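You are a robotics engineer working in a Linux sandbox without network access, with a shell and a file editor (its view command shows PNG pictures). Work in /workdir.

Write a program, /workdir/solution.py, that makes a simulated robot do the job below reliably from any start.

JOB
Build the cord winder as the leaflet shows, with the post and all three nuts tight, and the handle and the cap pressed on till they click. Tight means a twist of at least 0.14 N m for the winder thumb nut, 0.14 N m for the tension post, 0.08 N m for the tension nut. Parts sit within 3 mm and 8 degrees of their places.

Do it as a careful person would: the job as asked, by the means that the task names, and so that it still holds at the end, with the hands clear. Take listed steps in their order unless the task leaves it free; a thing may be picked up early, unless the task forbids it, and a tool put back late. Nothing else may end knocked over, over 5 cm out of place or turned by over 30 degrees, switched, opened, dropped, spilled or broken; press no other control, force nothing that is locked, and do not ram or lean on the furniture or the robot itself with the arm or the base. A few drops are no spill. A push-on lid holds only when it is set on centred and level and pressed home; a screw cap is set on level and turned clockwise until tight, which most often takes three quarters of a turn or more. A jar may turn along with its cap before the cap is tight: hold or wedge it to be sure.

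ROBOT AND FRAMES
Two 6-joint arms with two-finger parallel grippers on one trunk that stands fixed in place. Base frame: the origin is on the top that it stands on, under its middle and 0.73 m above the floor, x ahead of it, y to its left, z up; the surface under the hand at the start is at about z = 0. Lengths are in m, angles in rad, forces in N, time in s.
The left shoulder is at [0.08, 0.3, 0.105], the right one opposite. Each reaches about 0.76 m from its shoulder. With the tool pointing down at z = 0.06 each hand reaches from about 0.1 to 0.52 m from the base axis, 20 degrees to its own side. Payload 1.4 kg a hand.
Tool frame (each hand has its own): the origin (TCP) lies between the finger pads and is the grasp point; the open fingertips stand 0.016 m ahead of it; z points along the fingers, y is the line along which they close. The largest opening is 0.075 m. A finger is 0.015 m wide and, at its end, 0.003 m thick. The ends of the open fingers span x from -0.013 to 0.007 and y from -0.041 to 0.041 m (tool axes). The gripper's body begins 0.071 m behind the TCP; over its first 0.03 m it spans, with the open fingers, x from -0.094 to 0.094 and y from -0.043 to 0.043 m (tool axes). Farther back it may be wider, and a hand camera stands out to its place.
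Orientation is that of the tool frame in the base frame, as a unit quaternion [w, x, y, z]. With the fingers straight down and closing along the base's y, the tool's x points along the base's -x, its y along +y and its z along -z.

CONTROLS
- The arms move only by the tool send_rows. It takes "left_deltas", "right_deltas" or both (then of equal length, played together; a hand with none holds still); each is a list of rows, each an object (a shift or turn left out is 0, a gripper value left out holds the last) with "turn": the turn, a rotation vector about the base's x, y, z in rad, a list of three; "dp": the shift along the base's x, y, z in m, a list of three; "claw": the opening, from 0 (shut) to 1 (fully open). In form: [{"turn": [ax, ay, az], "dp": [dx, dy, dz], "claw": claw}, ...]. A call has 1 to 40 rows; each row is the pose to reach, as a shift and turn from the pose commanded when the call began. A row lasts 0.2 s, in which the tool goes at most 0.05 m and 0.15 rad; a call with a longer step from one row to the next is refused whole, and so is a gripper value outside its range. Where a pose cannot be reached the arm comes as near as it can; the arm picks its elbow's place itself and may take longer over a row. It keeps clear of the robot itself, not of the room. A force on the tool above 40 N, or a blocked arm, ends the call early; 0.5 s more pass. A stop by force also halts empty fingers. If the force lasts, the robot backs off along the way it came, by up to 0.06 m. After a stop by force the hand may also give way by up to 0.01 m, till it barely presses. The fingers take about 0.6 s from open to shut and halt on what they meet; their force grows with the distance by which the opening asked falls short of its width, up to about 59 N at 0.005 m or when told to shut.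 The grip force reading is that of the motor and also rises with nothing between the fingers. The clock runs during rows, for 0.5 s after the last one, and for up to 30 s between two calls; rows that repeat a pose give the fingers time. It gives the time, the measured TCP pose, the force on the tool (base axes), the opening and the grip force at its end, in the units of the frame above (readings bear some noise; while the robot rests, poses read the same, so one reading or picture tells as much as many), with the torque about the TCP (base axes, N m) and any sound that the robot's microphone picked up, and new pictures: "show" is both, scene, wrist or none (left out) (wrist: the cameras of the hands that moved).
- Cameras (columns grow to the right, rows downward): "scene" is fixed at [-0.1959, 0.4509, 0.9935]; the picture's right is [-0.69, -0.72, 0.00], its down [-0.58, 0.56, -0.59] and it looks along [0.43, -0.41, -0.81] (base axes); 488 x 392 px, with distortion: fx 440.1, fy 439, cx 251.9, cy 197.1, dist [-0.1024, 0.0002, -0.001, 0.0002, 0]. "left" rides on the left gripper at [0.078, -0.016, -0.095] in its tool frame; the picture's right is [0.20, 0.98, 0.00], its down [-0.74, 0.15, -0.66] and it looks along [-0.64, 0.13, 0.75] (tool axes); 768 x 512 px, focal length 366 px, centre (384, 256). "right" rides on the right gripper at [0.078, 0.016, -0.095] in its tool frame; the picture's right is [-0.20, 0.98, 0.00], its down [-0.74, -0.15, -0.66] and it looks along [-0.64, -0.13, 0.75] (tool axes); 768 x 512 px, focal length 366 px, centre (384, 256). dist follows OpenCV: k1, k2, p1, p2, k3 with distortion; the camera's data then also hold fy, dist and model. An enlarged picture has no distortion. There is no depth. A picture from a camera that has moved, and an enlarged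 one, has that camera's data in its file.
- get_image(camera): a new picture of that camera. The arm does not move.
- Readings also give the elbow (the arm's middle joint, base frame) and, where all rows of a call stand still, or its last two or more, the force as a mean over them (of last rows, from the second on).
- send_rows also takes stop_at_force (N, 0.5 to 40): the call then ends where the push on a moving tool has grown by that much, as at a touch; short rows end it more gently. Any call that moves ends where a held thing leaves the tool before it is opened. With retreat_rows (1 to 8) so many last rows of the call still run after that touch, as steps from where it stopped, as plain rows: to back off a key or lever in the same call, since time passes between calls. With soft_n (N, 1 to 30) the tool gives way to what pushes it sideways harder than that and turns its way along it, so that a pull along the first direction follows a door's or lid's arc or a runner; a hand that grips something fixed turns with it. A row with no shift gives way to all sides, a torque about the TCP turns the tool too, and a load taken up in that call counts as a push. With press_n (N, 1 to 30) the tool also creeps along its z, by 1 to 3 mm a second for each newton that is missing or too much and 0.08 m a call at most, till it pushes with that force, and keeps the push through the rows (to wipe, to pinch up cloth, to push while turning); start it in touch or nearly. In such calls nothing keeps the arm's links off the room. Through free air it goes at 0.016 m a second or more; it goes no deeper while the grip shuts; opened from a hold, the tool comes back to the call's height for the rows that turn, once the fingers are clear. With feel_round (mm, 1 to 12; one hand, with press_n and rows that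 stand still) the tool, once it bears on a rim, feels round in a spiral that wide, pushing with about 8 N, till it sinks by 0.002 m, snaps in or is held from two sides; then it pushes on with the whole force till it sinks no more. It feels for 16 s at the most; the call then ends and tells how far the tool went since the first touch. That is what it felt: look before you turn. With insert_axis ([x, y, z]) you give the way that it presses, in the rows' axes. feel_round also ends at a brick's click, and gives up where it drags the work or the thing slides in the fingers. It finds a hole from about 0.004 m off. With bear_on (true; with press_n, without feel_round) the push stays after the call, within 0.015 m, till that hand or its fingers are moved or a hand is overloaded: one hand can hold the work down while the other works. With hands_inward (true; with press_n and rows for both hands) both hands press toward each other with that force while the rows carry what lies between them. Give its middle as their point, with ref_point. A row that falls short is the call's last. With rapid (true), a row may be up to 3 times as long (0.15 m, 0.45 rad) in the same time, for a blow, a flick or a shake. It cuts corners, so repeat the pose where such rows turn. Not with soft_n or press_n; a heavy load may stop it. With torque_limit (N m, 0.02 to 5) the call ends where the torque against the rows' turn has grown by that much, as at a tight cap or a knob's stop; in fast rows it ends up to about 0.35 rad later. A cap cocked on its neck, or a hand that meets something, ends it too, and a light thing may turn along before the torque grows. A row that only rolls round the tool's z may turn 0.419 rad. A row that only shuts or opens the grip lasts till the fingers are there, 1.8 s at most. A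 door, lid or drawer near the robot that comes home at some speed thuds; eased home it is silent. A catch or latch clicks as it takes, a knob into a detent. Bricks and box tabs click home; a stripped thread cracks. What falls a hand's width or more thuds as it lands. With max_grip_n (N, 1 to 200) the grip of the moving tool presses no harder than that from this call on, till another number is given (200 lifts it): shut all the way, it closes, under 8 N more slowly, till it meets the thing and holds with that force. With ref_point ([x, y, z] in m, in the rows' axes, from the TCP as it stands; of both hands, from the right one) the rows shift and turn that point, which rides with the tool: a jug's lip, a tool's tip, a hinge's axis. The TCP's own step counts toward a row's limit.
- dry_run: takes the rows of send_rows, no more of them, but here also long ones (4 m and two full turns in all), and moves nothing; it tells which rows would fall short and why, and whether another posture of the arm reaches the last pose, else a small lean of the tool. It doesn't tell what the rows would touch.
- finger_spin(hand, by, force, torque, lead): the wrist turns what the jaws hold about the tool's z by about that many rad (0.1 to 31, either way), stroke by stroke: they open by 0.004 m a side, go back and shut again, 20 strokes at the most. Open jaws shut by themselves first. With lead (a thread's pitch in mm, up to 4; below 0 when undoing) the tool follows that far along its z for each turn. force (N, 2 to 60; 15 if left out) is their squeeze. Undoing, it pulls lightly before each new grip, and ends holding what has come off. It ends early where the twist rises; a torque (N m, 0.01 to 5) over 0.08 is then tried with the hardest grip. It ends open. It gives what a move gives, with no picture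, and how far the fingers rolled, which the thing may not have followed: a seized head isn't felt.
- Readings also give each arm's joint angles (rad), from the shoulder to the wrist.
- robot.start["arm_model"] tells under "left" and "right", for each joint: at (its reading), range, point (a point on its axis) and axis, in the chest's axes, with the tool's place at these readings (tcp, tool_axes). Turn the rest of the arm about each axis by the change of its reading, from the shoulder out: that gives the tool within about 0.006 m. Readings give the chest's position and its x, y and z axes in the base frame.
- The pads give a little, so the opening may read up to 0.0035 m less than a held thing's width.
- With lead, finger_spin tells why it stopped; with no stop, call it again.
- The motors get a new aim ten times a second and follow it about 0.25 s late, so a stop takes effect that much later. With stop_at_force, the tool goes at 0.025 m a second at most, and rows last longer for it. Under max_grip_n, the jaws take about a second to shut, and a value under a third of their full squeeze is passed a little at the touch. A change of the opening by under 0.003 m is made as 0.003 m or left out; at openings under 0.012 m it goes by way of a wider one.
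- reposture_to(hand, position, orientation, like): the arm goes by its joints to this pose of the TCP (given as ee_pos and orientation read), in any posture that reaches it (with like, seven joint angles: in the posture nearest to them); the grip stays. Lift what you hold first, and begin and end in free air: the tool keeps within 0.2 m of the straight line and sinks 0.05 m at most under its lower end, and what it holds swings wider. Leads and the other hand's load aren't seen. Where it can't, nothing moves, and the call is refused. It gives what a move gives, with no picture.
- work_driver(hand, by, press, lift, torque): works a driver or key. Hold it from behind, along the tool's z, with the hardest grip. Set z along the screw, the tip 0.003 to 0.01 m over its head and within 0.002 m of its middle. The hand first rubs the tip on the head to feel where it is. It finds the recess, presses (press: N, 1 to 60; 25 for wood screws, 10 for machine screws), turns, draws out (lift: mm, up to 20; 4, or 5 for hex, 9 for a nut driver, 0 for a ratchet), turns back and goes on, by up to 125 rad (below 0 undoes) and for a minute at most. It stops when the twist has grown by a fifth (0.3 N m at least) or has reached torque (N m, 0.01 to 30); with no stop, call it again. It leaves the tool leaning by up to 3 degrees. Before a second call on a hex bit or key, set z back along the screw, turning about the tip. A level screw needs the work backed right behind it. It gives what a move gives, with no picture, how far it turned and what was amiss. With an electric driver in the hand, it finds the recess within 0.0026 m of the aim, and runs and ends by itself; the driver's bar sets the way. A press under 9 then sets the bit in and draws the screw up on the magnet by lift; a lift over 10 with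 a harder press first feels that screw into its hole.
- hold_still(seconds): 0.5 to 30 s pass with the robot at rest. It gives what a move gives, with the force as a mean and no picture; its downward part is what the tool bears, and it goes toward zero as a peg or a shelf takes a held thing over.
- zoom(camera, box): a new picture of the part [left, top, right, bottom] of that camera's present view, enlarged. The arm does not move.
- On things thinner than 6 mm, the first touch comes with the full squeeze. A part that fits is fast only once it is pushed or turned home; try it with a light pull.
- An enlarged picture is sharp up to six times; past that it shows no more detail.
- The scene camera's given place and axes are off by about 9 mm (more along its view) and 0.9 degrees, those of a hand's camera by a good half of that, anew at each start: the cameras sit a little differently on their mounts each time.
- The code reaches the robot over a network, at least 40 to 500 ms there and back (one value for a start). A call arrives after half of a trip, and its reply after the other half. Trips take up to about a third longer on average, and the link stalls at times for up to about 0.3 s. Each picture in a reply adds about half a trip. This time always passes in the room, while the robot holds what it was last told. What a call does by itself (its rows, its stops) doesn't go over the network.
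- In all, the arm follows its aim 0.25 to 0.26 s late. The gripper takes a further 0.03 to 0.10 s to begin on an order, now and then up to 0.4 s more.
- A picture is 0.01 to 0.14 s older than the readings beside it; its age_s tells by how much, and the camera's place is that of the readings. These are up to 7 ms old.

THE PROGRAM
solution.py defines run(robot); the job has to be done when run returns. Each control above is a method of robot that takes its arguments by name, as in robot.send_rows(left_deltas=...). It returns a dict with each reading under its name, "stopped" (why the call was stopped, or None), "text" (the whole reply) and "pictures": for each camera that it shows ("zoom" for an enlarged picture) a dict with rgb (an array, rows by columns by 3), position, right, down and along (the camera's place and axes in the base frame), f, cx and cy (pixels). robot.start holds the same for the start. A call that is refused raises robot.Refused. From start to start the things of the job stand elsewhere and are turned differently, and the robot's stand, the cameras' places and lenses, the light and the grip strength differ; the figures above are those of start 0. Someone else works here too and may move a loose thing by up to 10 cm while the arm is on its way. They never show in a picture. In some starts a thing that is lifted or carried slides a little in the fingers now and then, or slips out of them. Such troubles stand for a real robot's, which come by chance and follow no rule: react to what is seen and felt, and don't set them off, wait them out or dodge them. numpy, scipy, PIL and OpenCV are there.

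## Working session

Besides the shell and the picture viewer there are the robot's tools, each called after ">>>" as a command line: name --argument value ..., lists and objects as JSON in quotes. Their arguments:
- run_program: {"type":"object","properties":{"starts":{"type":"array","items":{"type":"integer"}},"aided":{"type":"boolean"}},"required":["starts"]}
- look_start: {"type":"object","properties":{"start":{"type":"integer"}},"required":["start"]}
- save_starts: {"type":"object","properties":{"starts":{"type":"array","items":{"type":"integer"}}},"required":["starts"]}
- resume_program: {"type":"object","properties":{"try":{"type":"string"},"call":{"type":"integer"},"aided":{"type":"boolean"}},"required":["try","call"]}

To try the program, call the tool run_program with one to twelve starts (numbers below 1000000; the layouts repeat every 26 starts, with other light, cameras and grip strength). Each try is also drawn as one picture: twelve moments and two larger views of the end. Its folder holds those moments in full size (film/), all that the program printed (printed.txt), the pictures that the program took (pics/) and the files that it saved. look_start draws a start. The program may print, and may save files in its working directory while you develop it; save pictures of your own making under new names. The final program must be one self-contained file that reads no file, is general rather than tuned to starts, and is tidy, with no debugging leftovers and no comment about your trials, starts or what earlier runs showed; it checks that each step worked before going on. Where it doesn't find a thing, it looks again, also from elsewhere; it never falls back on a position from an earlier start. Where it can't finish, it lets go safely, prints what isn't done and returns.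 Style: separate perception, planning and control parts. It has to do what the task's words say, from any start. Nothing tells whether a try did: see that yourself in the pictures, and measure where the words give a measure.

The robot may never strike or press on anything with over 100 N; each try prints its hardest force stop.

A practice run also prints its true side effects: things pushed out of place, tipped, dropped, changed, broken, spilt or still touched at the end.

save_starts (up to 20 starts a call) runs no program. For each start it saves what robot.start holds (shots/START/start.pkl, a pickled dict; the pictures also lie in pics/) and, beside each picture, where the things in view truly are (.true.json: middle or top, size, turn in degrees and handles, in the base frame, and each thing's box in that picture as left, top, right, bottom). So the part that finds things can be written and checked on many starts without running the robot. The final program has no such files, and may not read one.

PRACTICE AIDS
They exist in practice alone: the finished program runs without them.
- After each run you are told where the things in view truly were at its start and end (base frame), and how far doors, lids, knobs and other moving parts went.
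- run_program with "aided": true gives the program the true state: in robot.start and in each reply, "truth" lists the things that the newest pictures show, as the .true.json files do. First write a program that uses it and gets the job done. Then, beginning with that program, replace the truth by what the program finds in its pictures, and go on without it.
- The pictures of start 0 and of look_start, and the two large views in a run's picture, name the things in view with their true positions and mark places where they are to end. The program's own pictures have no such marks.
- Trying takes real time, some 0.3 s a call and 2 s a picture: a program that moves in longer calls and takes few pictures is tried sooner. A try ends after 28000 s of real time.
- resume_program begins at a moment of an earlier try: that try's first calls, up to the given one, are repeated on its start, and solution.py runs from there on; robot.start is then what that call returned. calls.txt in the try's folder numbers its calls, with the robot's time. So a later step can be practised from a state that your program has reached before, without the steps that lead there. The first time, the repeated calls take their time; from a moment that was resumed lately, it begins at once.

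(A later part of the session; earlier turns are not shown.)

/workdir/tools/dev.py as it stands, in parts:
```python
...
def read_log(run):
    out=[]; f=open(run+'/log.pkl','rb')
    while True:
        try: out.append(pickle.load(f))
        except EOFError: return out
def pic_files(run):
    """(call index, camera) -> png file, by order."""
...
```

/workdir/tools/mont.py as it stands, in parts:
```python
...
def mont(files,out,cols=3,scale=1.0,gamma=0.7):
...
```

>>> run_program --starts '[0,1,2,3,4,5,6,7,8,9,10,11]' --aided true

```text
start 0: the program ran to its end; ended at 99 s after 75 calls; force stops 0; side effects: none; picture: runs/007_start0/film.png
truly, at the start (base frame, m): crank wheel middle [0.36, 0.375, 0.031], turned 93.0 degrees; idler gear middle [0.113, 0.041, 0.01], turned -129.0 degrees; reel pinion middle [0.378, -0.035, 0.035], turned 163.0 degrees; drive flange middle [0.37, -0.268, 0.006], turned -70.0 degrees; tension disc middle [0.254, -0.345, 0.02], turned -90.0 degrees; tension disc middle [0.254, -0.41, 0.023], turned -90.0 degrees; cord guide middle [0.37, -0.472, 0.041], turned -90.0 degrees; idler cap middle [0.297, 0.078, 0.006], turned -105.0 degrees; crank handle middle [0.137, 0.191, 0.009], turned -176.0 degrees; winder thumb nut middle [0.432, -0.392, 0.007], turned 179.0 degrees; tension post middle [0.192, -0.563, 0.009], turned -130.0 degrees; tension nut middle [0.19, -0.183, 0.007], turned 134.0 degrees; winder parts board middle [0.295, -0.398, 0.013], turned -90.0 degrees; cord winder leaflet middle [0.541, -0.149, 0.133], turned -86.0 degrees; cord cone middle [0.6, -0.43, 0.083], turned -90.0 degrees; cord cone middle [0.59, -0.545, 0.083], turned -90.0 degrees
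truly, at the end (base frame, m): crank wheel middle [0.36, 0.375, 0.031], turned 93.0 degrees; idler gear middle [0.113, 0.041, 0.01], turned -129.0 degrees; reel pinion middle [0.378, -0.035, 0.035], turned 163.0 degrees; drive flange middle [0.37, -0.268, 0.006], turned -70.0 degrees; reel core middle [0.147, -0.445, 0.022], turned 95.0 degrees; top flange middle [0.295, -0.6, 0.006], turned 131.0 degrees; tension disc middle [0.254, -0.345, 0.02], turned -90.0 degrees; tension disc middle [0.254, -0.41, 0.023], turned -90.0 degrees; tension spring middle [0.181, -0.513, 0.007], turned 142.0 degrees; cord guide middle [0.37, -0.472, 0.041], turned -90.0 degrees; winder thumb nut middle [0.236, -0.456, 0.019], turned -66.0 degrees; idler cap middle [0.297, 0.078, 0.006], turned -105.0 degrees; winder thumb nut middle [0.432, -0.392, 0.007], turned 179.0 degrees; tension post middle [0.192, -0.563, 0.009], turned -130.0 degrees; tension nut middle [0.19, -0.183, 0.007], turned 134.0 degrees; winder parts board middle [0.295, -0.398, 0.013], turned -90.0 degrees

start 1: the program ran to its end; ended at 81 s after 75 calls; force stops 0; side effects: none; picture: runs/007_start1/film.png
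truly, at the start (base frame, m): crank wheel middle [0.102, -0.07, 0.031], turned 89.0 degrees; idler gear middle [0.333, 0.093, 0.01], turned 161.0 degrees; reel pinion middle [0.206, -0.173, 0.035], turned -104.0 degrees; drive flange middle [0.312, 0.058, 0.013], turned -89.0 degrees; top flange middle [0.346, -0.311, 0.006], turned 0.0 degrees; tension disc middle [0.494, -0.276, 0.02], turned -45.0 degrees; tension disc middle [0.54, -0.322, 0.023], turned -45.0 degrees; tension spring middle [0.564, -0.107, 0.007], turned 134.0 degrees; cord guide middle [0.666, -0.284, 0.041], turned -45.0 degrees; winder thumb nut middle [0.442, -0.408, 0.007], turned 175.0 degrees; idler cap middle [0.155, 0.051, 0.006], turned -141.0 degrees; crank handle middle [0.188, 0.127, 0.009], turned -146.0 degrees; winder thumb nut middle [0.247, -0.227, 0.007], turned 170.0 degrees; tension post middle [0.695, -0.231, 0.009], turned -49.0 degrees; tension nut middle [0.679, -0.129, 0.007], turned -86.0 degrees; winder parts board middle [0.56, -0.285, 0.013], turned -45.0 degrees
truly, at the end (base frame, m): crank wheel middle [0.102, -0.07, 0.031], turned 89.0 degrees; idler gear middle [0.333, 0.093, 0.01], turned 161.0 degrees; reel pinion middle [0.206, -0.173, 0.035], turned -104.0 degrees; drive flange middle [0.312, 0.058, 0.013], turned -89.0 degrees; top flange middle [0.346, -0.311, 0.006], turned 0.0 degrees; tension disc middle [0.494, -0.276, 0.02], turned -45.0 degrees; cord guide middle [0.666, -0.284, 0.041], turned -45.0 degrees; idler cap middle [0.155, 0.051, 0.006], turned -141.0 degrees; crank handle middle [0.188, 0.127, 0.009], turned -146.0 degrees; winder thumb nut middle [0.247, -0.227, 0.007], turned 170.0 degrees; tension nut middle [0.679, -0.129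, 0.007], turned -86.0 degrees

start 2: the program ran to its end; ended at 87 s after 75 calls; force stops 0; side effects: none; picture: runs/007_start2/film.png
truly, at the start (base frame, m): crank wheel middle [0.219, -0.128, 0.031], turned 126.0 degrees; idler gear middle [0.153, 0.041, 0.01], turned 90.0 degrees; reel pinion middle [0.249, 0.091, 0.035], turned -19.0 degrees; drive flange middle [0.316, -0.272, 0.006], turned -110.0 degrees; reel core middle [0.31, -0.174, 0.022], turned -77.0 degrees; top flange middle [0.357, -0.512, 0.006], turned 11.0 degrees; tension disc middle [0.494, -0.276, 0.02], turned -45.0 degrees; tension disc middle [0.54, -0.322, 0.023], turned -45.0 degrees; tension spring middle [0.41, -0.155, 0.021], turned -19.0 degrees; cord guide middle [0.666, -0.284, 0.041], turned -45.0 degrees; winder thumb nut middle [0.617, -0.454, 0.007], turned -46.0 degrees; idler cap middle [0.1, -0.005, 0.006], turned -77.0 degrees; crank handle middle [0.085, -0.071, 0.009], turned -133.0 degrees; winder thumb nut middle [0.348, -0.332, 0.007], turned -28.0 degrees; tension post middle [0.714, -0.215, 0.009], turned -142.0 degrees; tension nut middle [0.532, -0.515, 0.007], turned 51.0 degrees
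truly, at the end (base frame, m): crank wheel middle [0.219, -0.128, 0.031], turned 126.0 degrees; idler gear middle [0.153, 0.041, 0.01], turned 90.0 degrees; reel pinion middle [0.249, 0.091, 0.035], turned -19.0 degrees; drive flange middle [0.316, -0.272, 0.006], turned -110.0 degrees; reel core middle [0.31, -0.174, 0.022], turned -77.0 degrees; top flange middle [0.357, -0.512, 0.006], turned 11.0 degrees; tension disc middle [0.494, -0.276, 0.02], turned -45.0 degrees; tension disc middle [0.54, -0.322, 0.023], turned -45.0 degrees; cord guide middle [0.666, -0.284, 0.041], turned -45.0 degrees; winder thumb nut middle [0.617, -0.454, 0.007], turned -46.0 degrees; idler cap middle [0.1, -0.005, 0.006], turned -77.0 degrees; crank handle middle [0.085, -0.071, 0.009], turned -133.0 degrees; winder thumb nut middle [0.348, -0.332, 0.007], turned -28.0 degrees; tension post middle [0.714, -0.215, 0.009], turned -142.0 degrees; tension nut middle [0.532, -0.515, 0.007], turned 51.0 degrees

start 3: the program ran to its end; ended at 57 s after 75 calls; force stops 3, the hardest at 58 N; side effects: none; picture: runs/007_start3/film.png
truly, at the start (base frame, m): crank wheel middle [0.103, 0.128, 0.031], turned 107.0 degrees; idler gear middle [0.173, -0.13, 0.01], turned 106.0 degrees; reel pinion middle [0.295, -0.032, 0.035], turned 18.0 degrees; drive flange middle [0.293, -0.38, 0.006], turned 142.0 degrees; reel core middle [0.504, -0.306, 0.022], turned 123.0 degrees; top flange middle [0.412, -0.577, 0.006], turned 71.0 degrees; tension disc middle [0.494, -0.418, 0.02], turned -45.0 degrees; tension disc middle [0.54, -0.464, 0.023], turned -45.0 degrees; cord guide middle [0.666, -0.426, 0.041], turned -45.0 degrees; winder thumb nut middle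 [0.168, -0.294, 0.007], turned -103.0 degrees; crank handle middle [0.16, -0.224, 0.009], turned -92.0 degrees; winder thumb nut middle [0.305, -0.3, 0.007], turned -148.0 degrees; tension post middle [0.454, -0.434, 0.021], turned -2.0 degrees; tension nut middle [0.635, -0.274, 0.007], turned 155.0 degrees; cord winder leaflet middle [0.528, -0.032, 0.133], turned -45.0 degrees; winder parts board middle [0.56, -0.426, 0.013], turned -45.0 degrees
truly, at the end (base frame, m): crank wheel middle [0.103, 0.128, 0.031], turned 107.0 degrees; idler gear middle [0.173, -0.13, 0.01], turned 106.0 degrees; reel pinion middle [0.295, -0.032, 0.035], turned 18.0 degrees; drive flange middle [0.293, -0.38, 0.006], turned 142.0 degrees; reel core middle [0.504, -0.306, 0.022], turned 123.0 degrees; top flange middle [0.412, -0.577, 0.006], turned 71.0 degrees; tension disc middle [0.494, -0.418, 0.02], turned -45.0 degrees; tension disc middle [0.54, -0.464, 0.023], turned -45.0 degrees; cord guide middle [0.666, -0.426, 0.041], turned -45.0 degrees; winder thumb nut middle [0.168, -0.294, 0.007], turned -103.0 degrees; crank handle middle [0.16, -0.224, 0.009], turned -92.0 degrees; winder thumb nut middle [0.305, -0.3, 0.007], turned -148.0 degrees; tension post middle [0.454, -0.434, 0.021], turned -2.0 degrees; tension nut middle [0.635, -0.274, 0.007], turned 155.0 degrees

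start 4: the program ran to its end; ended at 75 s after 75 calls; force stops 0; side effects: none; picture: runs/007_start4/film.png
truly, at the start (base frame, m): crank wheel middle [0.252, 0.383, 0.031], turned 65.0 degrees; idler gear middle [0.439, 0.475, 0.01], turned 138.0 degrees; reel pinion middle [0.137, 0.162, 0.035], turned -167.0 degrees; drive flange middle [0.25, 0.145, 0.021], turned 152.0 degrees; reel core middle [0.128, 0.082, 0.022], turned 178.0 degrees; top flange middle [0.257, -0.285, 0.006], turned 102.0 degrees; tension disc middle [0.254, -0.095, 0.02], turned -90.0 degrees; tension disc middle [0.254, -0.16, 0.023], turned -90.0 degrees; tension spring middle [0.424, -0.102, 0.007], turned 77.0 degrees; cord guide middle [0.37, -0.222, 0.041], turned -90.0 degrees; winder thumb nut middle [0.409, -0.021, 0.007], turned -179.0 degrees; crank handle middle [0.346, 0.441, 0.009], turned -169.0 degrees; winder thumb nut middle [0.111, -0.004, 0.007], turned -37.0 degrees; tension post middle [0.124, -0.228, 0.009], turned -87.0 degrees; tension nut middle [0.121, -0.179, 0.007], turned 168.0 degrees; cord winder leaflet middle [0.545, 0.158, 0.133], turned -87.0 degrees
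truly, at the end (base frame, m): crank wheel middle [0.252, 0.383, 0.031], turned 65.0 degrees; idler gear middle [0.439, 0.475, 0.01], turned 138.0 degrees; drive flange middle [0.25, 0.145, 0.021], turned 152.0 degrees; reel core middle [0.128, 0.082, 0.022], turned 178.0 degrees; top flange middle [0.257, -0.285, 0.006], turned 102.0 degrees; idler cap middle [0.194, 0.22, 0.006], turned 131.0 degrees; crank handle middle [0.346, 0.441, 0.009], turned -169.0 degrees; winder thumb nut middle [0.111, -0.004, 0.007], turned -37.0 degrees; tension post middle [0.124, -0.228, 0.009], turned -87.0 degrees; tension nut middle [0.121, -0.179, 0.007], turned 168.0 degrees; winder parts board middle [0.295, -0.148, 0.013], turned -90.0 degrees

start 5: the program ran to its end; ended at 81 s after 75 calls; force stops 0; side effects: none; picture: runs/007_start5/film.png
truly, at the start (base frame, m): crank wheel middle [0.508, 0.08, 0.031], turned -153.0 degrees; idler gear middle [0.093, -0.112, 0.01], turned -144.0 degrees; reel pinion middle [0.225, -0.123, 0.035], turned 146.0 degrees; drive flange middle [0.418, -0.695, 0.006], turned -14.0 degrees; reel core middle [0.5, -0.67, 0.022], turned 164.0 degrees; top flange middle [0.406, -0.446, 0.014], turned -125.0 degrees; tension disc middle [0.304, -0.495, 0.02], turned -90.0 degrees; tension disc middle [0.304, -0.56, 0.023], turned -90.0 degrees; cord guide middle [0.42, -0.622, 0.041], turned -90.0 degrees; winder thumb nut middle [0.41, -0.53, 0.019], turned 37.0 degrees; idler cap middle [0.189, 0.04, 0.006], turned -4.0 degrees; crank handle middle [0.291, -0.033, 0.009], turned 56.0 degrees; winder thumb nut middle [0.244, -0.493, 0.019], turned -133.0 degrees; tension post middle [0.326, -0.312, 0.023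], turned 105.0 degrees; tension nut middle [0.338, -0.679, 0.007], turned -118.0 degrees; winder parts board middle [0.345, -0.548, 0.013], turned -90.0 degrees
truly, at the end (base frame, m): crank wheel middle [0.508, 0.08, 0.031], turned -153.0 degrees; idler gear middle [0.093, -0.112, 0.01], turned -144.0 degrees; reel pinion middle [0.225, -0.123, 0.035], turned 146.0 degrees; drive flange middle [0.418, -0.695, 0.006], turned -14.0 degrees; reel core middle [0.5, -0.67, 0.022], turned 164.0 degrees; top flange middle [0.406, -0.446, 0.014], turned -125.0 degrees; tension disc middle [0.304, -0.495, 0.02], turned -90.0 degrees; tension disc middle [0.304, -0.56, 0.023], turned -90.0 degrees; cord guide middle [0.42, -0.622, 0.041], turned -90.0 degrees; winder thumb nut middle [0.41, -0.53, 0.019], turned 37.0 degrees; winder thumb nut middle [0.244, -0.493, 0.019], turned -133.0 degrees; tension post middle [0.326, -0.312, 0.023], turned 105.0 degrees; tension nut middle [0.338, -0.679, 0.007], turned -118.0 degrees; winder parts board middle [0.345, -0.548, 0.013], turned -90.0 degrees

start 6: the program ran to its end; ended at 68 s after 75 calls; force stops 0; side effects: none; picture: runs/007_start6/film.png
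truly, at the start (base frame, m): crank wheel middle [0.058, 0.137, 0.031], turned 179.0 degrees; idler gear middle [0.163, 0.036, 0.01], turned 123.0 degrees; reel pinion middle [0.25, 0.203, 0.035], turned -5.0 degrees; drive flange middle [0.435, -0.124, 0.02], turned -148.0 degrees; reel core middle [0.396, -0.04, 0.022], turned -11.0 degrees; tension disc middle [0.494, -0.276, 0.02], turned -45.0 degrees; tension disc middle [0.54, -0.322, 0.023], turned -45.0 degrees; cord guide middle [0.666, -0.284, 0.041], turned -45.0 degrees; winder thumb nut middle [0.54, -0.474, 0.007], turned 80.0 degrees; idler cap middle [0.231, 0.104, 0.006], turned -1.0 degrees; crank handle middle [0.233, -0.066, 0.009], turned 154.0 degrees; winder thumb nut middle [0.689, -0.359, 0.007], turned -27.0 degrees; tension post middle [0.4, -0.251, 0.009], turned -157.0 degrees; tension nut middle [0.178, -0.191, 0.007], turned -156.0 degrees; winder parts board middle [0.56, -0.285, 0.013], turned -45.0 degrees; cord winder leaflet middle [0.526, 0.103, 0.133], turned -41.0 degrees
truly, at the end (base frame, m): crank wheel middle [0.058, 0.137, 0.031], turned 179.0 degrees; idler gear middle [0.163, 0.036, 0.01], turned 123.0 degrees; reel pinion middle [0.25, 0.203, 0.035], turned -5.0 degrees; drive flange middle [0.435, -0.124, 0.02], turned -148.0 degrees; reel core middle [0.396, -0.04, 0.022], turned -11.0 degrees; top flange middle [0.641, -0.484, 0.006], turned -5.0 degrees; tension disc middle [0.494, -0.276, 0.02], turned -45.0 degrees; tension disc middle [0.54, -0.322, 0.023], turned -45.0 degrees; cord guide middle [0.666, -0.284, 0.041], turned -45.0 degrees; winder thumb nut middle [0.54, -0.474, 0.007], turned 80.0 degrees; idler cap middle [0.231, 0.104, 0.006],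 turned -1.0 degrees; crank handle middle [0.233, -0.066, 0.009], turned 154.0 degrees; winder thumb nut middle [0.689, -0.359, 0.007], turned -27.0 degrees; tension post middle [0.4, -0.251, 0.009], turned -157.0 degrees; tension nut middle [0.178, -0.191, 0.007], turned -156.0 degrees

start 7: the program ran to its end; ended at 104 s after 75 calls; force stops 0; side effects: none; picture: runs/007_start7/film.png
truly, at the start (base frame, m): crank wheel middle [0.446, -0.05, 0.031], turned -137.0 degrees; idler gear middle [0.161, 0.059, 0.01], turned -82.0 degrees; reel pinion middle [0.314, 0.075, 0.035], turned 172.0 degrees; drive flange middle [0.523, -0.459, 0.006], turned -98.0 degrees; reel core middle [0.569, -0.177, 0.022], turned 73.0 degrees; top flange middle [0.395, -0.249, 0.006], turned 95.0 degrees; tension disc middle [0.527, -0.292, 0.02], turned -53.0 degrees; tension disc middle [0.566, -0.344, 0.023], turned -53.0 degrees; tension spring middle [0.38, -0.327, 0.007], turned 138.0 degrees; cord guide middle [0.696, -0.323, 0.041], turned -53.0 degrees; winder thumb nut middle [0.491, -0.116, 0.007], turned 173.0 degrees; idler cap middle [0.266, 0.103, 0.006], turned -155.0 degrees; crank handle middle [0.119, 0.122, 0.009], turned -63.0 degrees; winder thumb nut middle [0.34, -0.299, 0.007], turned 158.0 degrees; tension post middle [0.391, -0.128, 0.023], turned 27.0 degrees; tension nut middle [0.266, -0.15, 0.007], turned -62.0 degrees
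truly, at the end (base frame, m): crank wheel middle [0.446, -0.05, 0.031], turned -137.0 degrees; idler gear middle [0.161, 0.059, 0.01], turned -82.0 degrees; reel pinion middle [0.314, 0.075, 0.035], turned 172.0 degrees; reel core middle [0.569, -0.177, 0.022], turned 73.0 degrees; top flange middle [0.395, -0.249, 0.006], turned 95.0 degrees; tension disc middle [0.527, -0.292, 0.02], turned -53.0 degrees; cord guide middle [0.696, -0.323, 0.041], turned -53.0 degrees; winder thumb nut middle [0.491, -0.116, 0.007], turned 173.0 degrees; idler cap middle [0.266, 0.103, 0.006], turned -155.0 degrees; crank handle middle [0.119, 0.122, 0.009], turned -63.0 degrees; tension post middle [0.391, -0.128, 0.023], turned 27.0 degrees; tension nut middle [0.266, -0.15, 0.007], turned -62.0 degrees

start 8: the program ran to its end; ended at 72 s after 75 calls; force stops 0; side effects: none; picture: runs/007_start8/film.png
truly, at the start (base frame, m): crank wheel middle [0.196, 0.145, 0.031], turned -91.0 degrees; idler gear middle [0.443, 0.298, 0.01], turned 120.0 degrees; reel pinion middle [0.442, 0.171, 0.035], turned -73.0 degrees; drive flange middle [0.238, -0.147, 0.017], turned 169.0 degrees; reel core middle [0.367, 0.213, 0.036], turned 112.0 degrees; top flange middle [0.448, 0.093, 0.006], turned 120.0 degrees; cord guide middle [0.415, -0.26, 0.041], turned -99.0 degrees; winder thumb nut middle [0.154, -0.161, 0.007], turned 40.0 degrees; idler cap middle [0.152, 0.236, 0.006], turned -44.0 degrees; crank handle middle [0.358, 0.427, 0.009], turned -55.0 degrees; winder thumb nut middle [0.387, -0.312, 0.01], turned 165.0 degrees; tension post middle [0.434, -0.306, 0.009], turned -107.0 degrees; tension nut middle [0.112, 0.118, 0.007], turned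 -38.0 degrees; winder parts board middle [0.353, -0.174, 0.013], turned -99.0 degrees; cord cone middle [0.64, -0.295, 0.083], turned -90.0 degrees; cord winder leaflet middle [0.61, 0.132, 0.133], turned -88.0 degrees
truly, at the end (base frame, m): crank wheel middle [0.196, 0.145, 0.031], turned -91.0 degrees; idler gear middle [0.443, 0.298, 0.01], turned 120.0 degrees; reel pinion middle [0.442, 0.171, 0.035], turned -73.0 degrees; drive flange middle [0.238, -0.147, 0.017], turned 169.0 degrees; reel core middle [0.367, 0.213, 0.036], turned 112.0 degrees; top flange middle [0.448, 0.093, 0.006], turned 120.0 degrees; tension disc middle [0.321, -0.116, 0.02], turned -99.0 degrees; tension disc middle [0.31, -0.18, 0.023], turned -99.0 degrees; cord guide middle [0.415, -0.26, 0.041], turned -99.0 degrees; idler cap middle [0.152, 0.236, 0.006], turned -44.0 degrees; crank handle middle [0.358, 0.427, 0.009], turned -55.0 degrees; winder thumb nut middle [0.387, -0.312, 0.01], turned 165.0 degrees; tension post middle [0.434, -0.306, 0.009], turned -107.0 degrees; tension nut middle [0.112, 0.118, 0.007], turned -38.0 degrees; winder parts board middle [0.353, -0.174, 0.013], turned -99.0 degrees

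start 9: the program ran to its end; ended at 82 s after 75 calls; force stops 0; side effects: none; picture: runs/007_start9/film.png
truly, at the start (base frame, m): crank wheel middle [0.323, 0.26, 0.031], turned -113.0 degrees; idler gear middle [0.167, 0.113, 0.01], turned -22.0 degrees; reel pinion middle [0.108, -0.06, 0.035], turned -118.0 degrees; drive flange middle [0.167, -0.236, 0.006], turned -87.0 degrees; reel core middle [0.198, -0.578, 0.017], turned 83.0 degrees; top flange middle [0.481, -0.416, 0.006], turned -31.0 degrees; tension disc middle [0.211, -0.384, 0.02], turned -95.0 degrees; tension disc middle [0.205, -0.449, 0.023], turned -95.0 degrees; cord guide middle [0.314, -0.521, 0.041], turned -95.0 degrees; idler cap middle [0.277, 0.147, 0.006], turned 147.0 degrees; crank handle middle [0.329, 0.111, 0.009], turned 13.0 degrees; winder thumb nut middle [0.347, -0.092, 0.007], turned -128.0 degrees; tension post middle [0.356, -0.132, 0.009], turned 37.0 degrees; tension nut middle [0.281, -0.146, 0.021], turned -95.0 degrees; cord winder leaflet middle [0.551, -0.123, 0.133], turned -92.0 degrees; winder parts board middle [0.247, -0.44, 0.013], turned -95.0 degrees
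truly, at the end (base frame, m): crank wheel middle [0.323, 0.26, 0.031], turned -113.0 degrees; reel pinion middle [0.108, -0.06, 0.035], turned -118.0 degrees; drive flange middle [0.167, -0.236, 0.006], turned -87.0 degrees; reel core middle [0.198, -0.578, 0.017], turned 83.0 degrees; top flange middle [0.481, -0.416, 0.006], turned -31.0 degrees; tension disc middle [0.211, -0.384, 0.02], turned -95.0 degrees; tension disc middle [0.205, -0.449, 0.023], turned -95.0 degrees; cord guide middle [0.314, -0.521, 0.041], turned -95.0 degrees; winder thumb nut middle [0.263, -0.549, 0.007], turned -175.0 degrees; idler cap middle [0.277, 0.147, 0.006], turned 147.0 degrees; crank handle middle [0.329, 0.111, 0.009], turned 13.0 degrees; winder thumb nut middle [0.347, -0.092, 0.007], turned -128.0 degrees; tension post middle [0.356, -0.132, 0.009], turned 37.0 degrees; tension nut middle [0.281, -0.146, 0.021], turned -95.0 degrees; winder parts board middle [0.247, -0.44, 0.013], turned -95.0 degrees

start 10: the program ran to its end; ended at 80 s after 75 calls; force stops 0; side effects: none; picture: runs/007_start10/film.png
truly, at the start (base frame, m): crank wheel middle [0.086, 0.109, 0.031], turned -11.0 degrees; idler gear middle [0.355, 0.036, 0.01], turned 64.0 degrees; reel pinion middle [-0.055, 0.158, 0.035], turned 80.0 degrees; drive flange middle [0.744, -0.226, 0.006], turned -50.0 degrees; reel core middle [0.484, -0.113, 0.022], turned 43.0 degrees; top flange middle [0.255, -0.189, 0.006], turned -12.0 degrees; tension disc middle [0.494, -0.276, 0.02], turned -45.0 degrees; tension disc middle [0.54, -0.322, 0.023], turned -45.0 degrees; tension spring middle [0.682, -0.209, 0.007], turned 5.0 degrees; cord guide middle [0.666, -0.284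, 0.041], turned -45.0 degrees; winder thumb nut middle [0.383, -0.356, 0.007], turned -70.0 degrees; crank handle middle [0.175, -0.118, 0.009], turned 38.0 degrees; winder thumb nut middle [0.436, -0.091, 0.007], turned -124.0 degrees; tension post middle [0.451, -0.396, 0.009], turned -126.0 degrees; tension nut middle [0.509, -0.16, 0.007], turned -85.0 degrees; winder parts board middle [0.56, -0.285, 0.013], turned -45.0 degrees
truly, at the end (base frame, m): crank wheel middle [0.086, 0.109, 0.031], turned -11.0 degrees; idler gear middle [0.355, 0.036, 0.01], turned 64.0 degrees; reel pinion middle [-0.055, 0.158, 0.035], turned 80.0 degrees; drive flange middle [0.744, -0.226, 0.006], turned -50.0 degrees; reel core middle [0.484, -0.113, 0.022], turned 43.0 degrees; top flange middle [0.255, -0.189, 0.006], turned -12.0 degrees; tension disc middle [0.494, -0.276, 0.02], turned -45.0 degrees; cord guide middle [0.666, -0.284, 0.041], turned -45.0 degrees; crank handle middle [0.175, -0.118, 0.009], turned 38.0 degrees; winder thumb nut middle [0.436, -0.091, 0.007], turned -124.0 degrees; tension nut middle [0.509, -0.16, 0.007], turned -85.0 degrees

start 11: the program ran to its end; ended at 76 s after 75 calls; force stops 0; side effects: none; picture: runs/007_start11/film.png
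truly, at the start (base frame, m): crank wheel middle [0.262, 0.19, 0.031], turned 157.0 degrees; idler gear middle [0.15, -0.209, 0.01], turned 5.0 degrees; reel pinion middle [-0.038, 0.148, 0.035], turned 157.0 degrees; drive flange middle [0.441, -0.022, 0.006], turned 122.0 degrees; reel core middle [0.36, -0.351, 0.022], turned 36.0 degrees; top flange middle [0.693, -0.372, 0.006], turned -133.0 degrees; tension disc middle [0.494, -0.276, 0.02], turned -45.0 degrees; tension disc middle [0.54, -0.322, 0.023], turned -45.0 degrees; tension spring middle [0.427, -0.26, 0.007], turned 117.0 degrees; cord guide middle [0.666, -0.284, 0.041], turned -45.0 degrees; winder thumb nut middle [0.475, -0.192, 0.007], turned 31.0 degrees; idler cap middle [0.132, 0.086, 0.006], turned 106.0 degrees; crank handle middle [0.204, -0.119, 0.009], turned 58.0 degrees; winder thumb nut middle [0.31, -0.177, 0.007], turned -85.0 degrees; tension post middle [0.512, -0.141, 0.009], turned -175.0 degrees; tension nut middle [0.365, -0.416, 0.007], turned -90.0 degrees
truly, at the end (base frame, m): crank wheel middle [0.262, 0.19, 0.031], turned 157.0 degrees; idler gear middle [0.15, -0.209, 0.01], turned 5.0 degrees; reel pinion middle [-0.038, 0.148, 0.035], turned 157.0 degrees; drive flange middle [0.441, -0.022, 0.006], turned 122.0 degrees; winder thumb nut middle [0.475, -0.192, 0.007], turned 31.0 degrees; idler cap middle [0.132, 0.086, 0.006], turned 106.0 degrees; crank handle middle [0.204, -0.119, 0.009], turned 58.0 degrees; winder thumb nut middle [0.31, -0.177, 0.007], turned -85.0 degrees; tension post middle [0.512, -0.141, 0.009], turned -175.0 degrees; tension nut middle [0.365, -0.416, 0.007], turned -90.0 degrees
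```

```bash
cd /workdir && cut -c1-150 runs/007_start3/calls.txt | grep -v zoom | head -30; python3 - <<'E'
import sys; sys.path.insert(0,'/workdir/tools'); import dev
for s in range(12):
    L=dev.read_log(f'/workdir/runs/007_start{s}'); print(s,round(L[-1][4]),end='; ')
L=dev.read_log('/workdir/runs/007_start3')
for n,name,kw,r,t in L:
    if r.get('stopped'): print(n,name,r['stopped'],r['right_ee_pos'],r['right_joint angles'])
E
ls -la --time-style=full-iso runs/007_start*/log.pkl | cut -c30-
```

```text
1 1.4 s reposture_to
2 2.5 s reposture_to
3 5.3 s send_rows
4 9.7 s send_rows
9 12.8 s send_rows
14 16.2 s send_rows
19 21.7 s send_rows
24 27.1 s send_rows
29 29.9 s send_rows
34 34.0 s send_rows
39 38.5 s send_rows
40 41.8 s send_rows
45 43.5 s send_rows
50 45.5 s send_rows
55 48.2 s send_rows
60 49.9 s send_rows
65 52.1 s send_rows
70 54.5 s send_rows
75 57.0 s send_rows
0 92; 1 84; 2 87; 3 80; 4 86; 5 86; 6 83; 7 95; 8 77; 9 85; 10 87; 11 84; 40 send_rows stopped in row 13 (left hand): the force on the tool passed its limit at 53 N (the readings are from after the stop); the commanded pose is now the measured one [0.097, -0.4339, 0.1786] [-1.29, -0.497, 0.0, 1.962, 1.466, 1.581, 0.002]
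45 send_rows stopped in row 3 (left hand): the arm was blocked; the commanded pose is now the measured one [0.0971, -0.4339, 0.1786] [-1.29, -0.497, 0.0, 1.962, 1.466, 1.581, 0.002]
65 send_rows stopped in row 5 (left hand): the force on the tool passed its limit at 58 N (the readings are from after the stop); the commanded pose is now the measured one [0.0971, -0.4337, 0.1786] [-1.288, -0.497, 0.0, 1.962, 1.466, 1.581, 0.002]
70 send_rows stopped in row 6 (left hand): the force on the tool passed its limit at 47 N (the readings are from after the stop); the commanded pose is now the measured one [0.097, -0.4338, 0.1786] [-1.29, -0.497, 0.0, 1.962, 1.466, 1.581, 0.002]
84 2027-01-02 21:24:44.651527660 +0000 runs/007_start0/log.pkl
97 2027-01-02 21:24:18.775526714 +0000 runs/007_start1/log.pkl
60 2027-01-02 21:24:29.031527089 +0000 runs/007_start10/log.pkl
49 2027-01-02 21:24:37.371527394 +0000 runs/007_start11/log.pkl
40 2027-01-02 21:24:21.083526799 +0000 runs/007_start2/log.pkl
13 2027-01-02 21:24:23.011526869 +0000 runs/007_start3/log.pkl
32 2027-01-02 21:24:27.971527051 +0000 runs/007_start4/log.pkl
96 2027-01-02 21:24:38.715527443 +0000 runs/007_start5/log.pkl
30 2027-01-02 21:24:36.071527347 +0000 runs/007_start6/log.pkl
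76 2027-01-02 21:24:38.423527433 +0000 runs/007_start7/log.pkl
25 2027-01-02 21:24:12.219526475 +0000 runs/007_start8/log.pkl
25 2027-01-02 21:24:19.659526747 +0000 runs/007_start9/log.pkl
```

View /workdir/runs/007_start3/film.png

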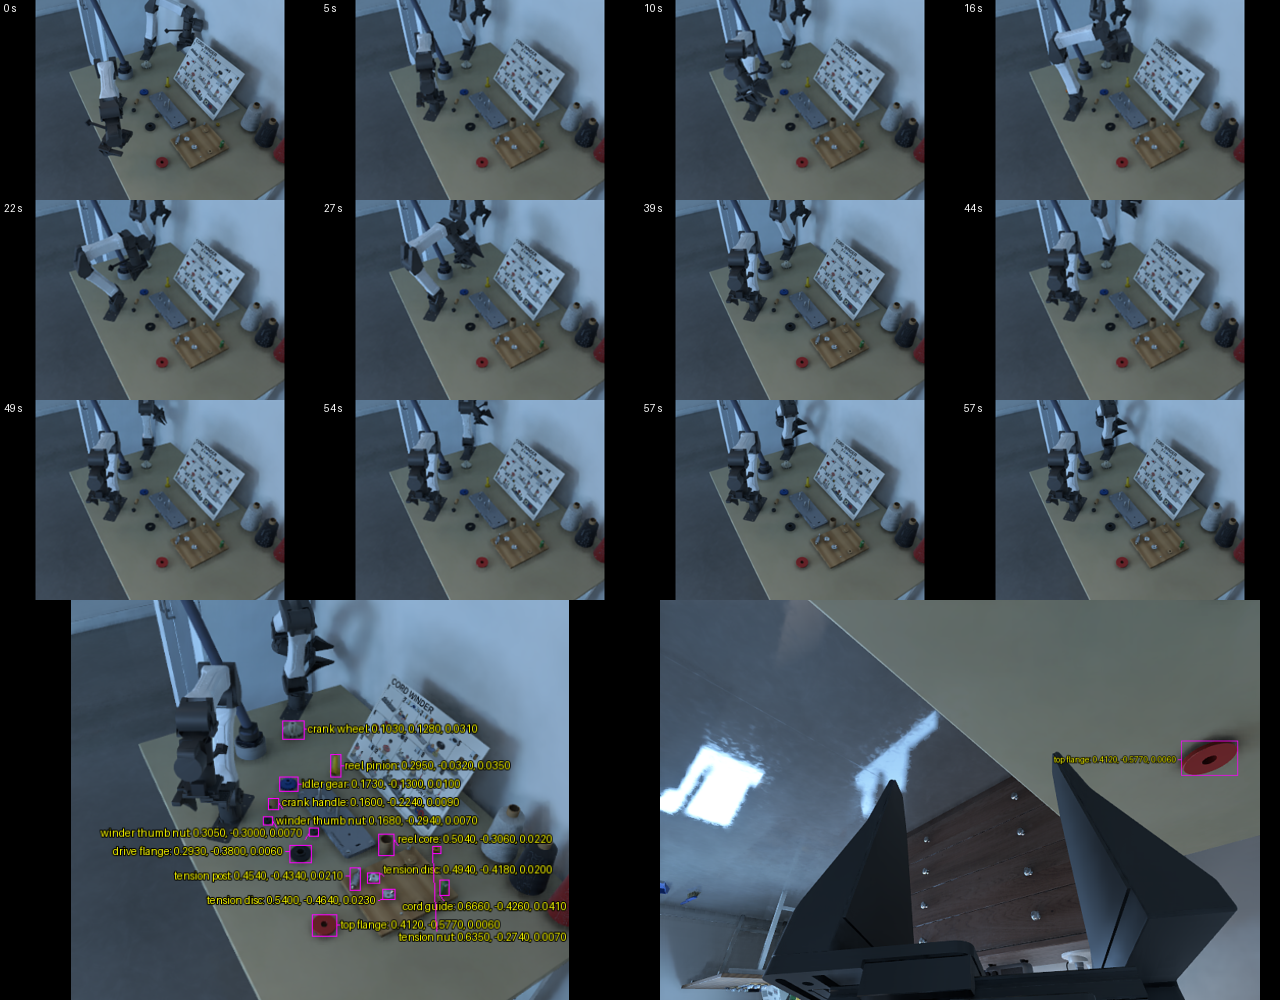

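```bash
cd /workdir && python3 - <<'E'
import sys; sys.path.insert(0,'/workdir/tools'); import dev,mont,glob
fs=[sorted(glob.glob(f'/workdir/runs/007_start{s}/pics/*_scene.png'))[-1] for s in range(12)]
mont.mont(fs,'v/a.png',4,1.0)
L=dev.read_log('/workdir/runs/007_start3')
for n,name,kw,r,t in L:
    if r.get('stopped'): print(n,r['left_ee_pos'],r['left_orientation'],r['left_joint angles'])
E
```

```text
40 [0.1975, 0.4541, 0.238] [-0.102, 0.946, -0.282, 0.12] [-1.239, -0.374, 0.0, 1.735, 1.562, 1.34, 1.347]
45 [0.2171, 0.444, 0.241] [-0.1, 0.936, -0.305, 0.142] [-1.148, -0.372, 0.0, 1.735, 1.545, 1.312, 1.393]
65 [0.1888, 0.4838, 0.1925] [-0.238, 0.816, -0.437, 0.292] [-1.595, -0.323, 0.0, 2.066, 1.239, 0.812, 0.627]
70 [0.1661, 0.4778, 0.1828] [-0.097, 0.894, -0.256, 0.356] [-1.742, -0.206, 0.0, 2.066, 1.45, 0.831, 0.777]
```

View /workdir/v/a.png

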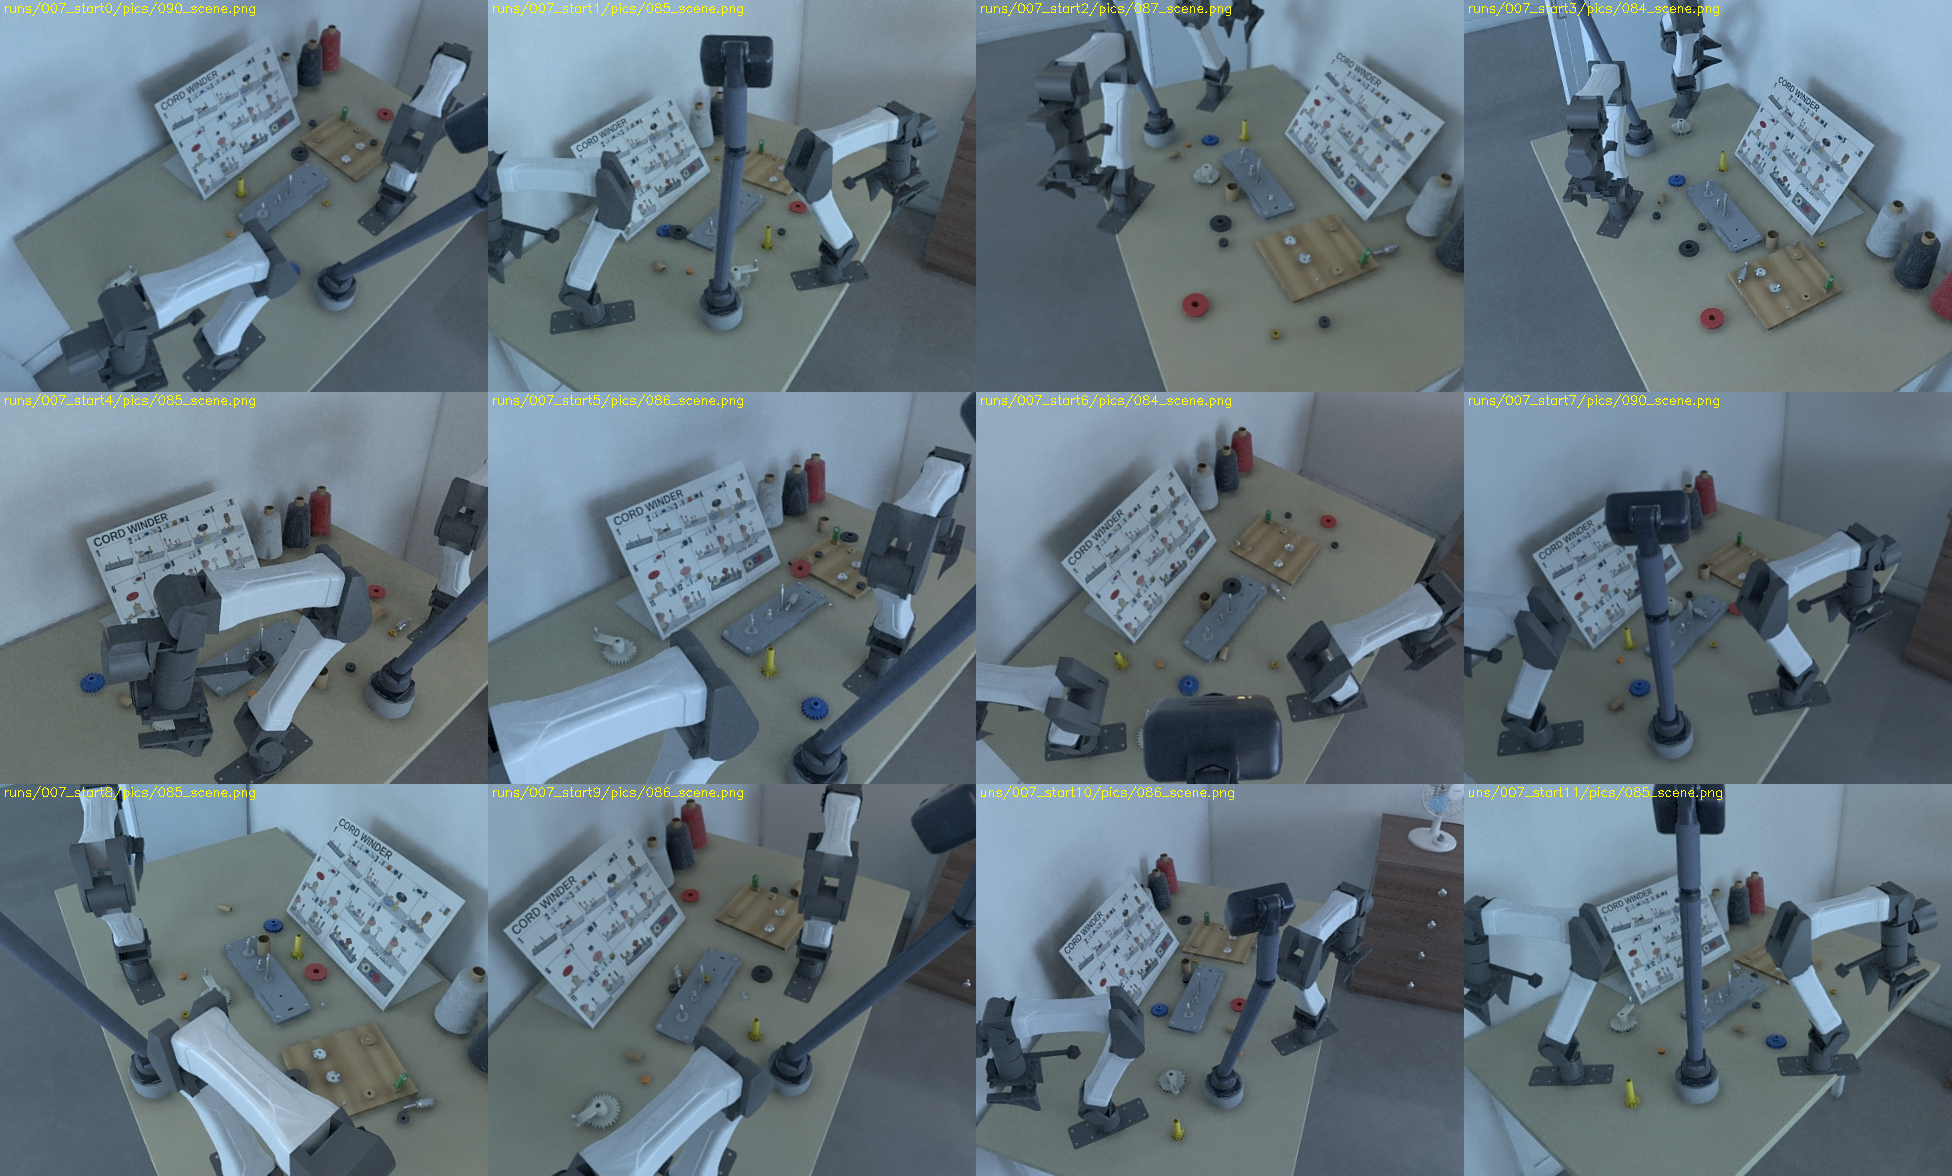

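```bash
cd /workdir && python3 - <<'E'
import sys; sys.path.insert(0,'/workdir/tools'); import dev,mont,glob
run='/workdir/runs/007_start5'; L=dev.read_log(run); F=dev.pic_files(run)
fs=[F[n,kw['side']] for n,name,kw,r,t in L if name=='note:view']
mont.mont(fs,'v/a.png',4,0.62)
E
```

```text
(no output)
```

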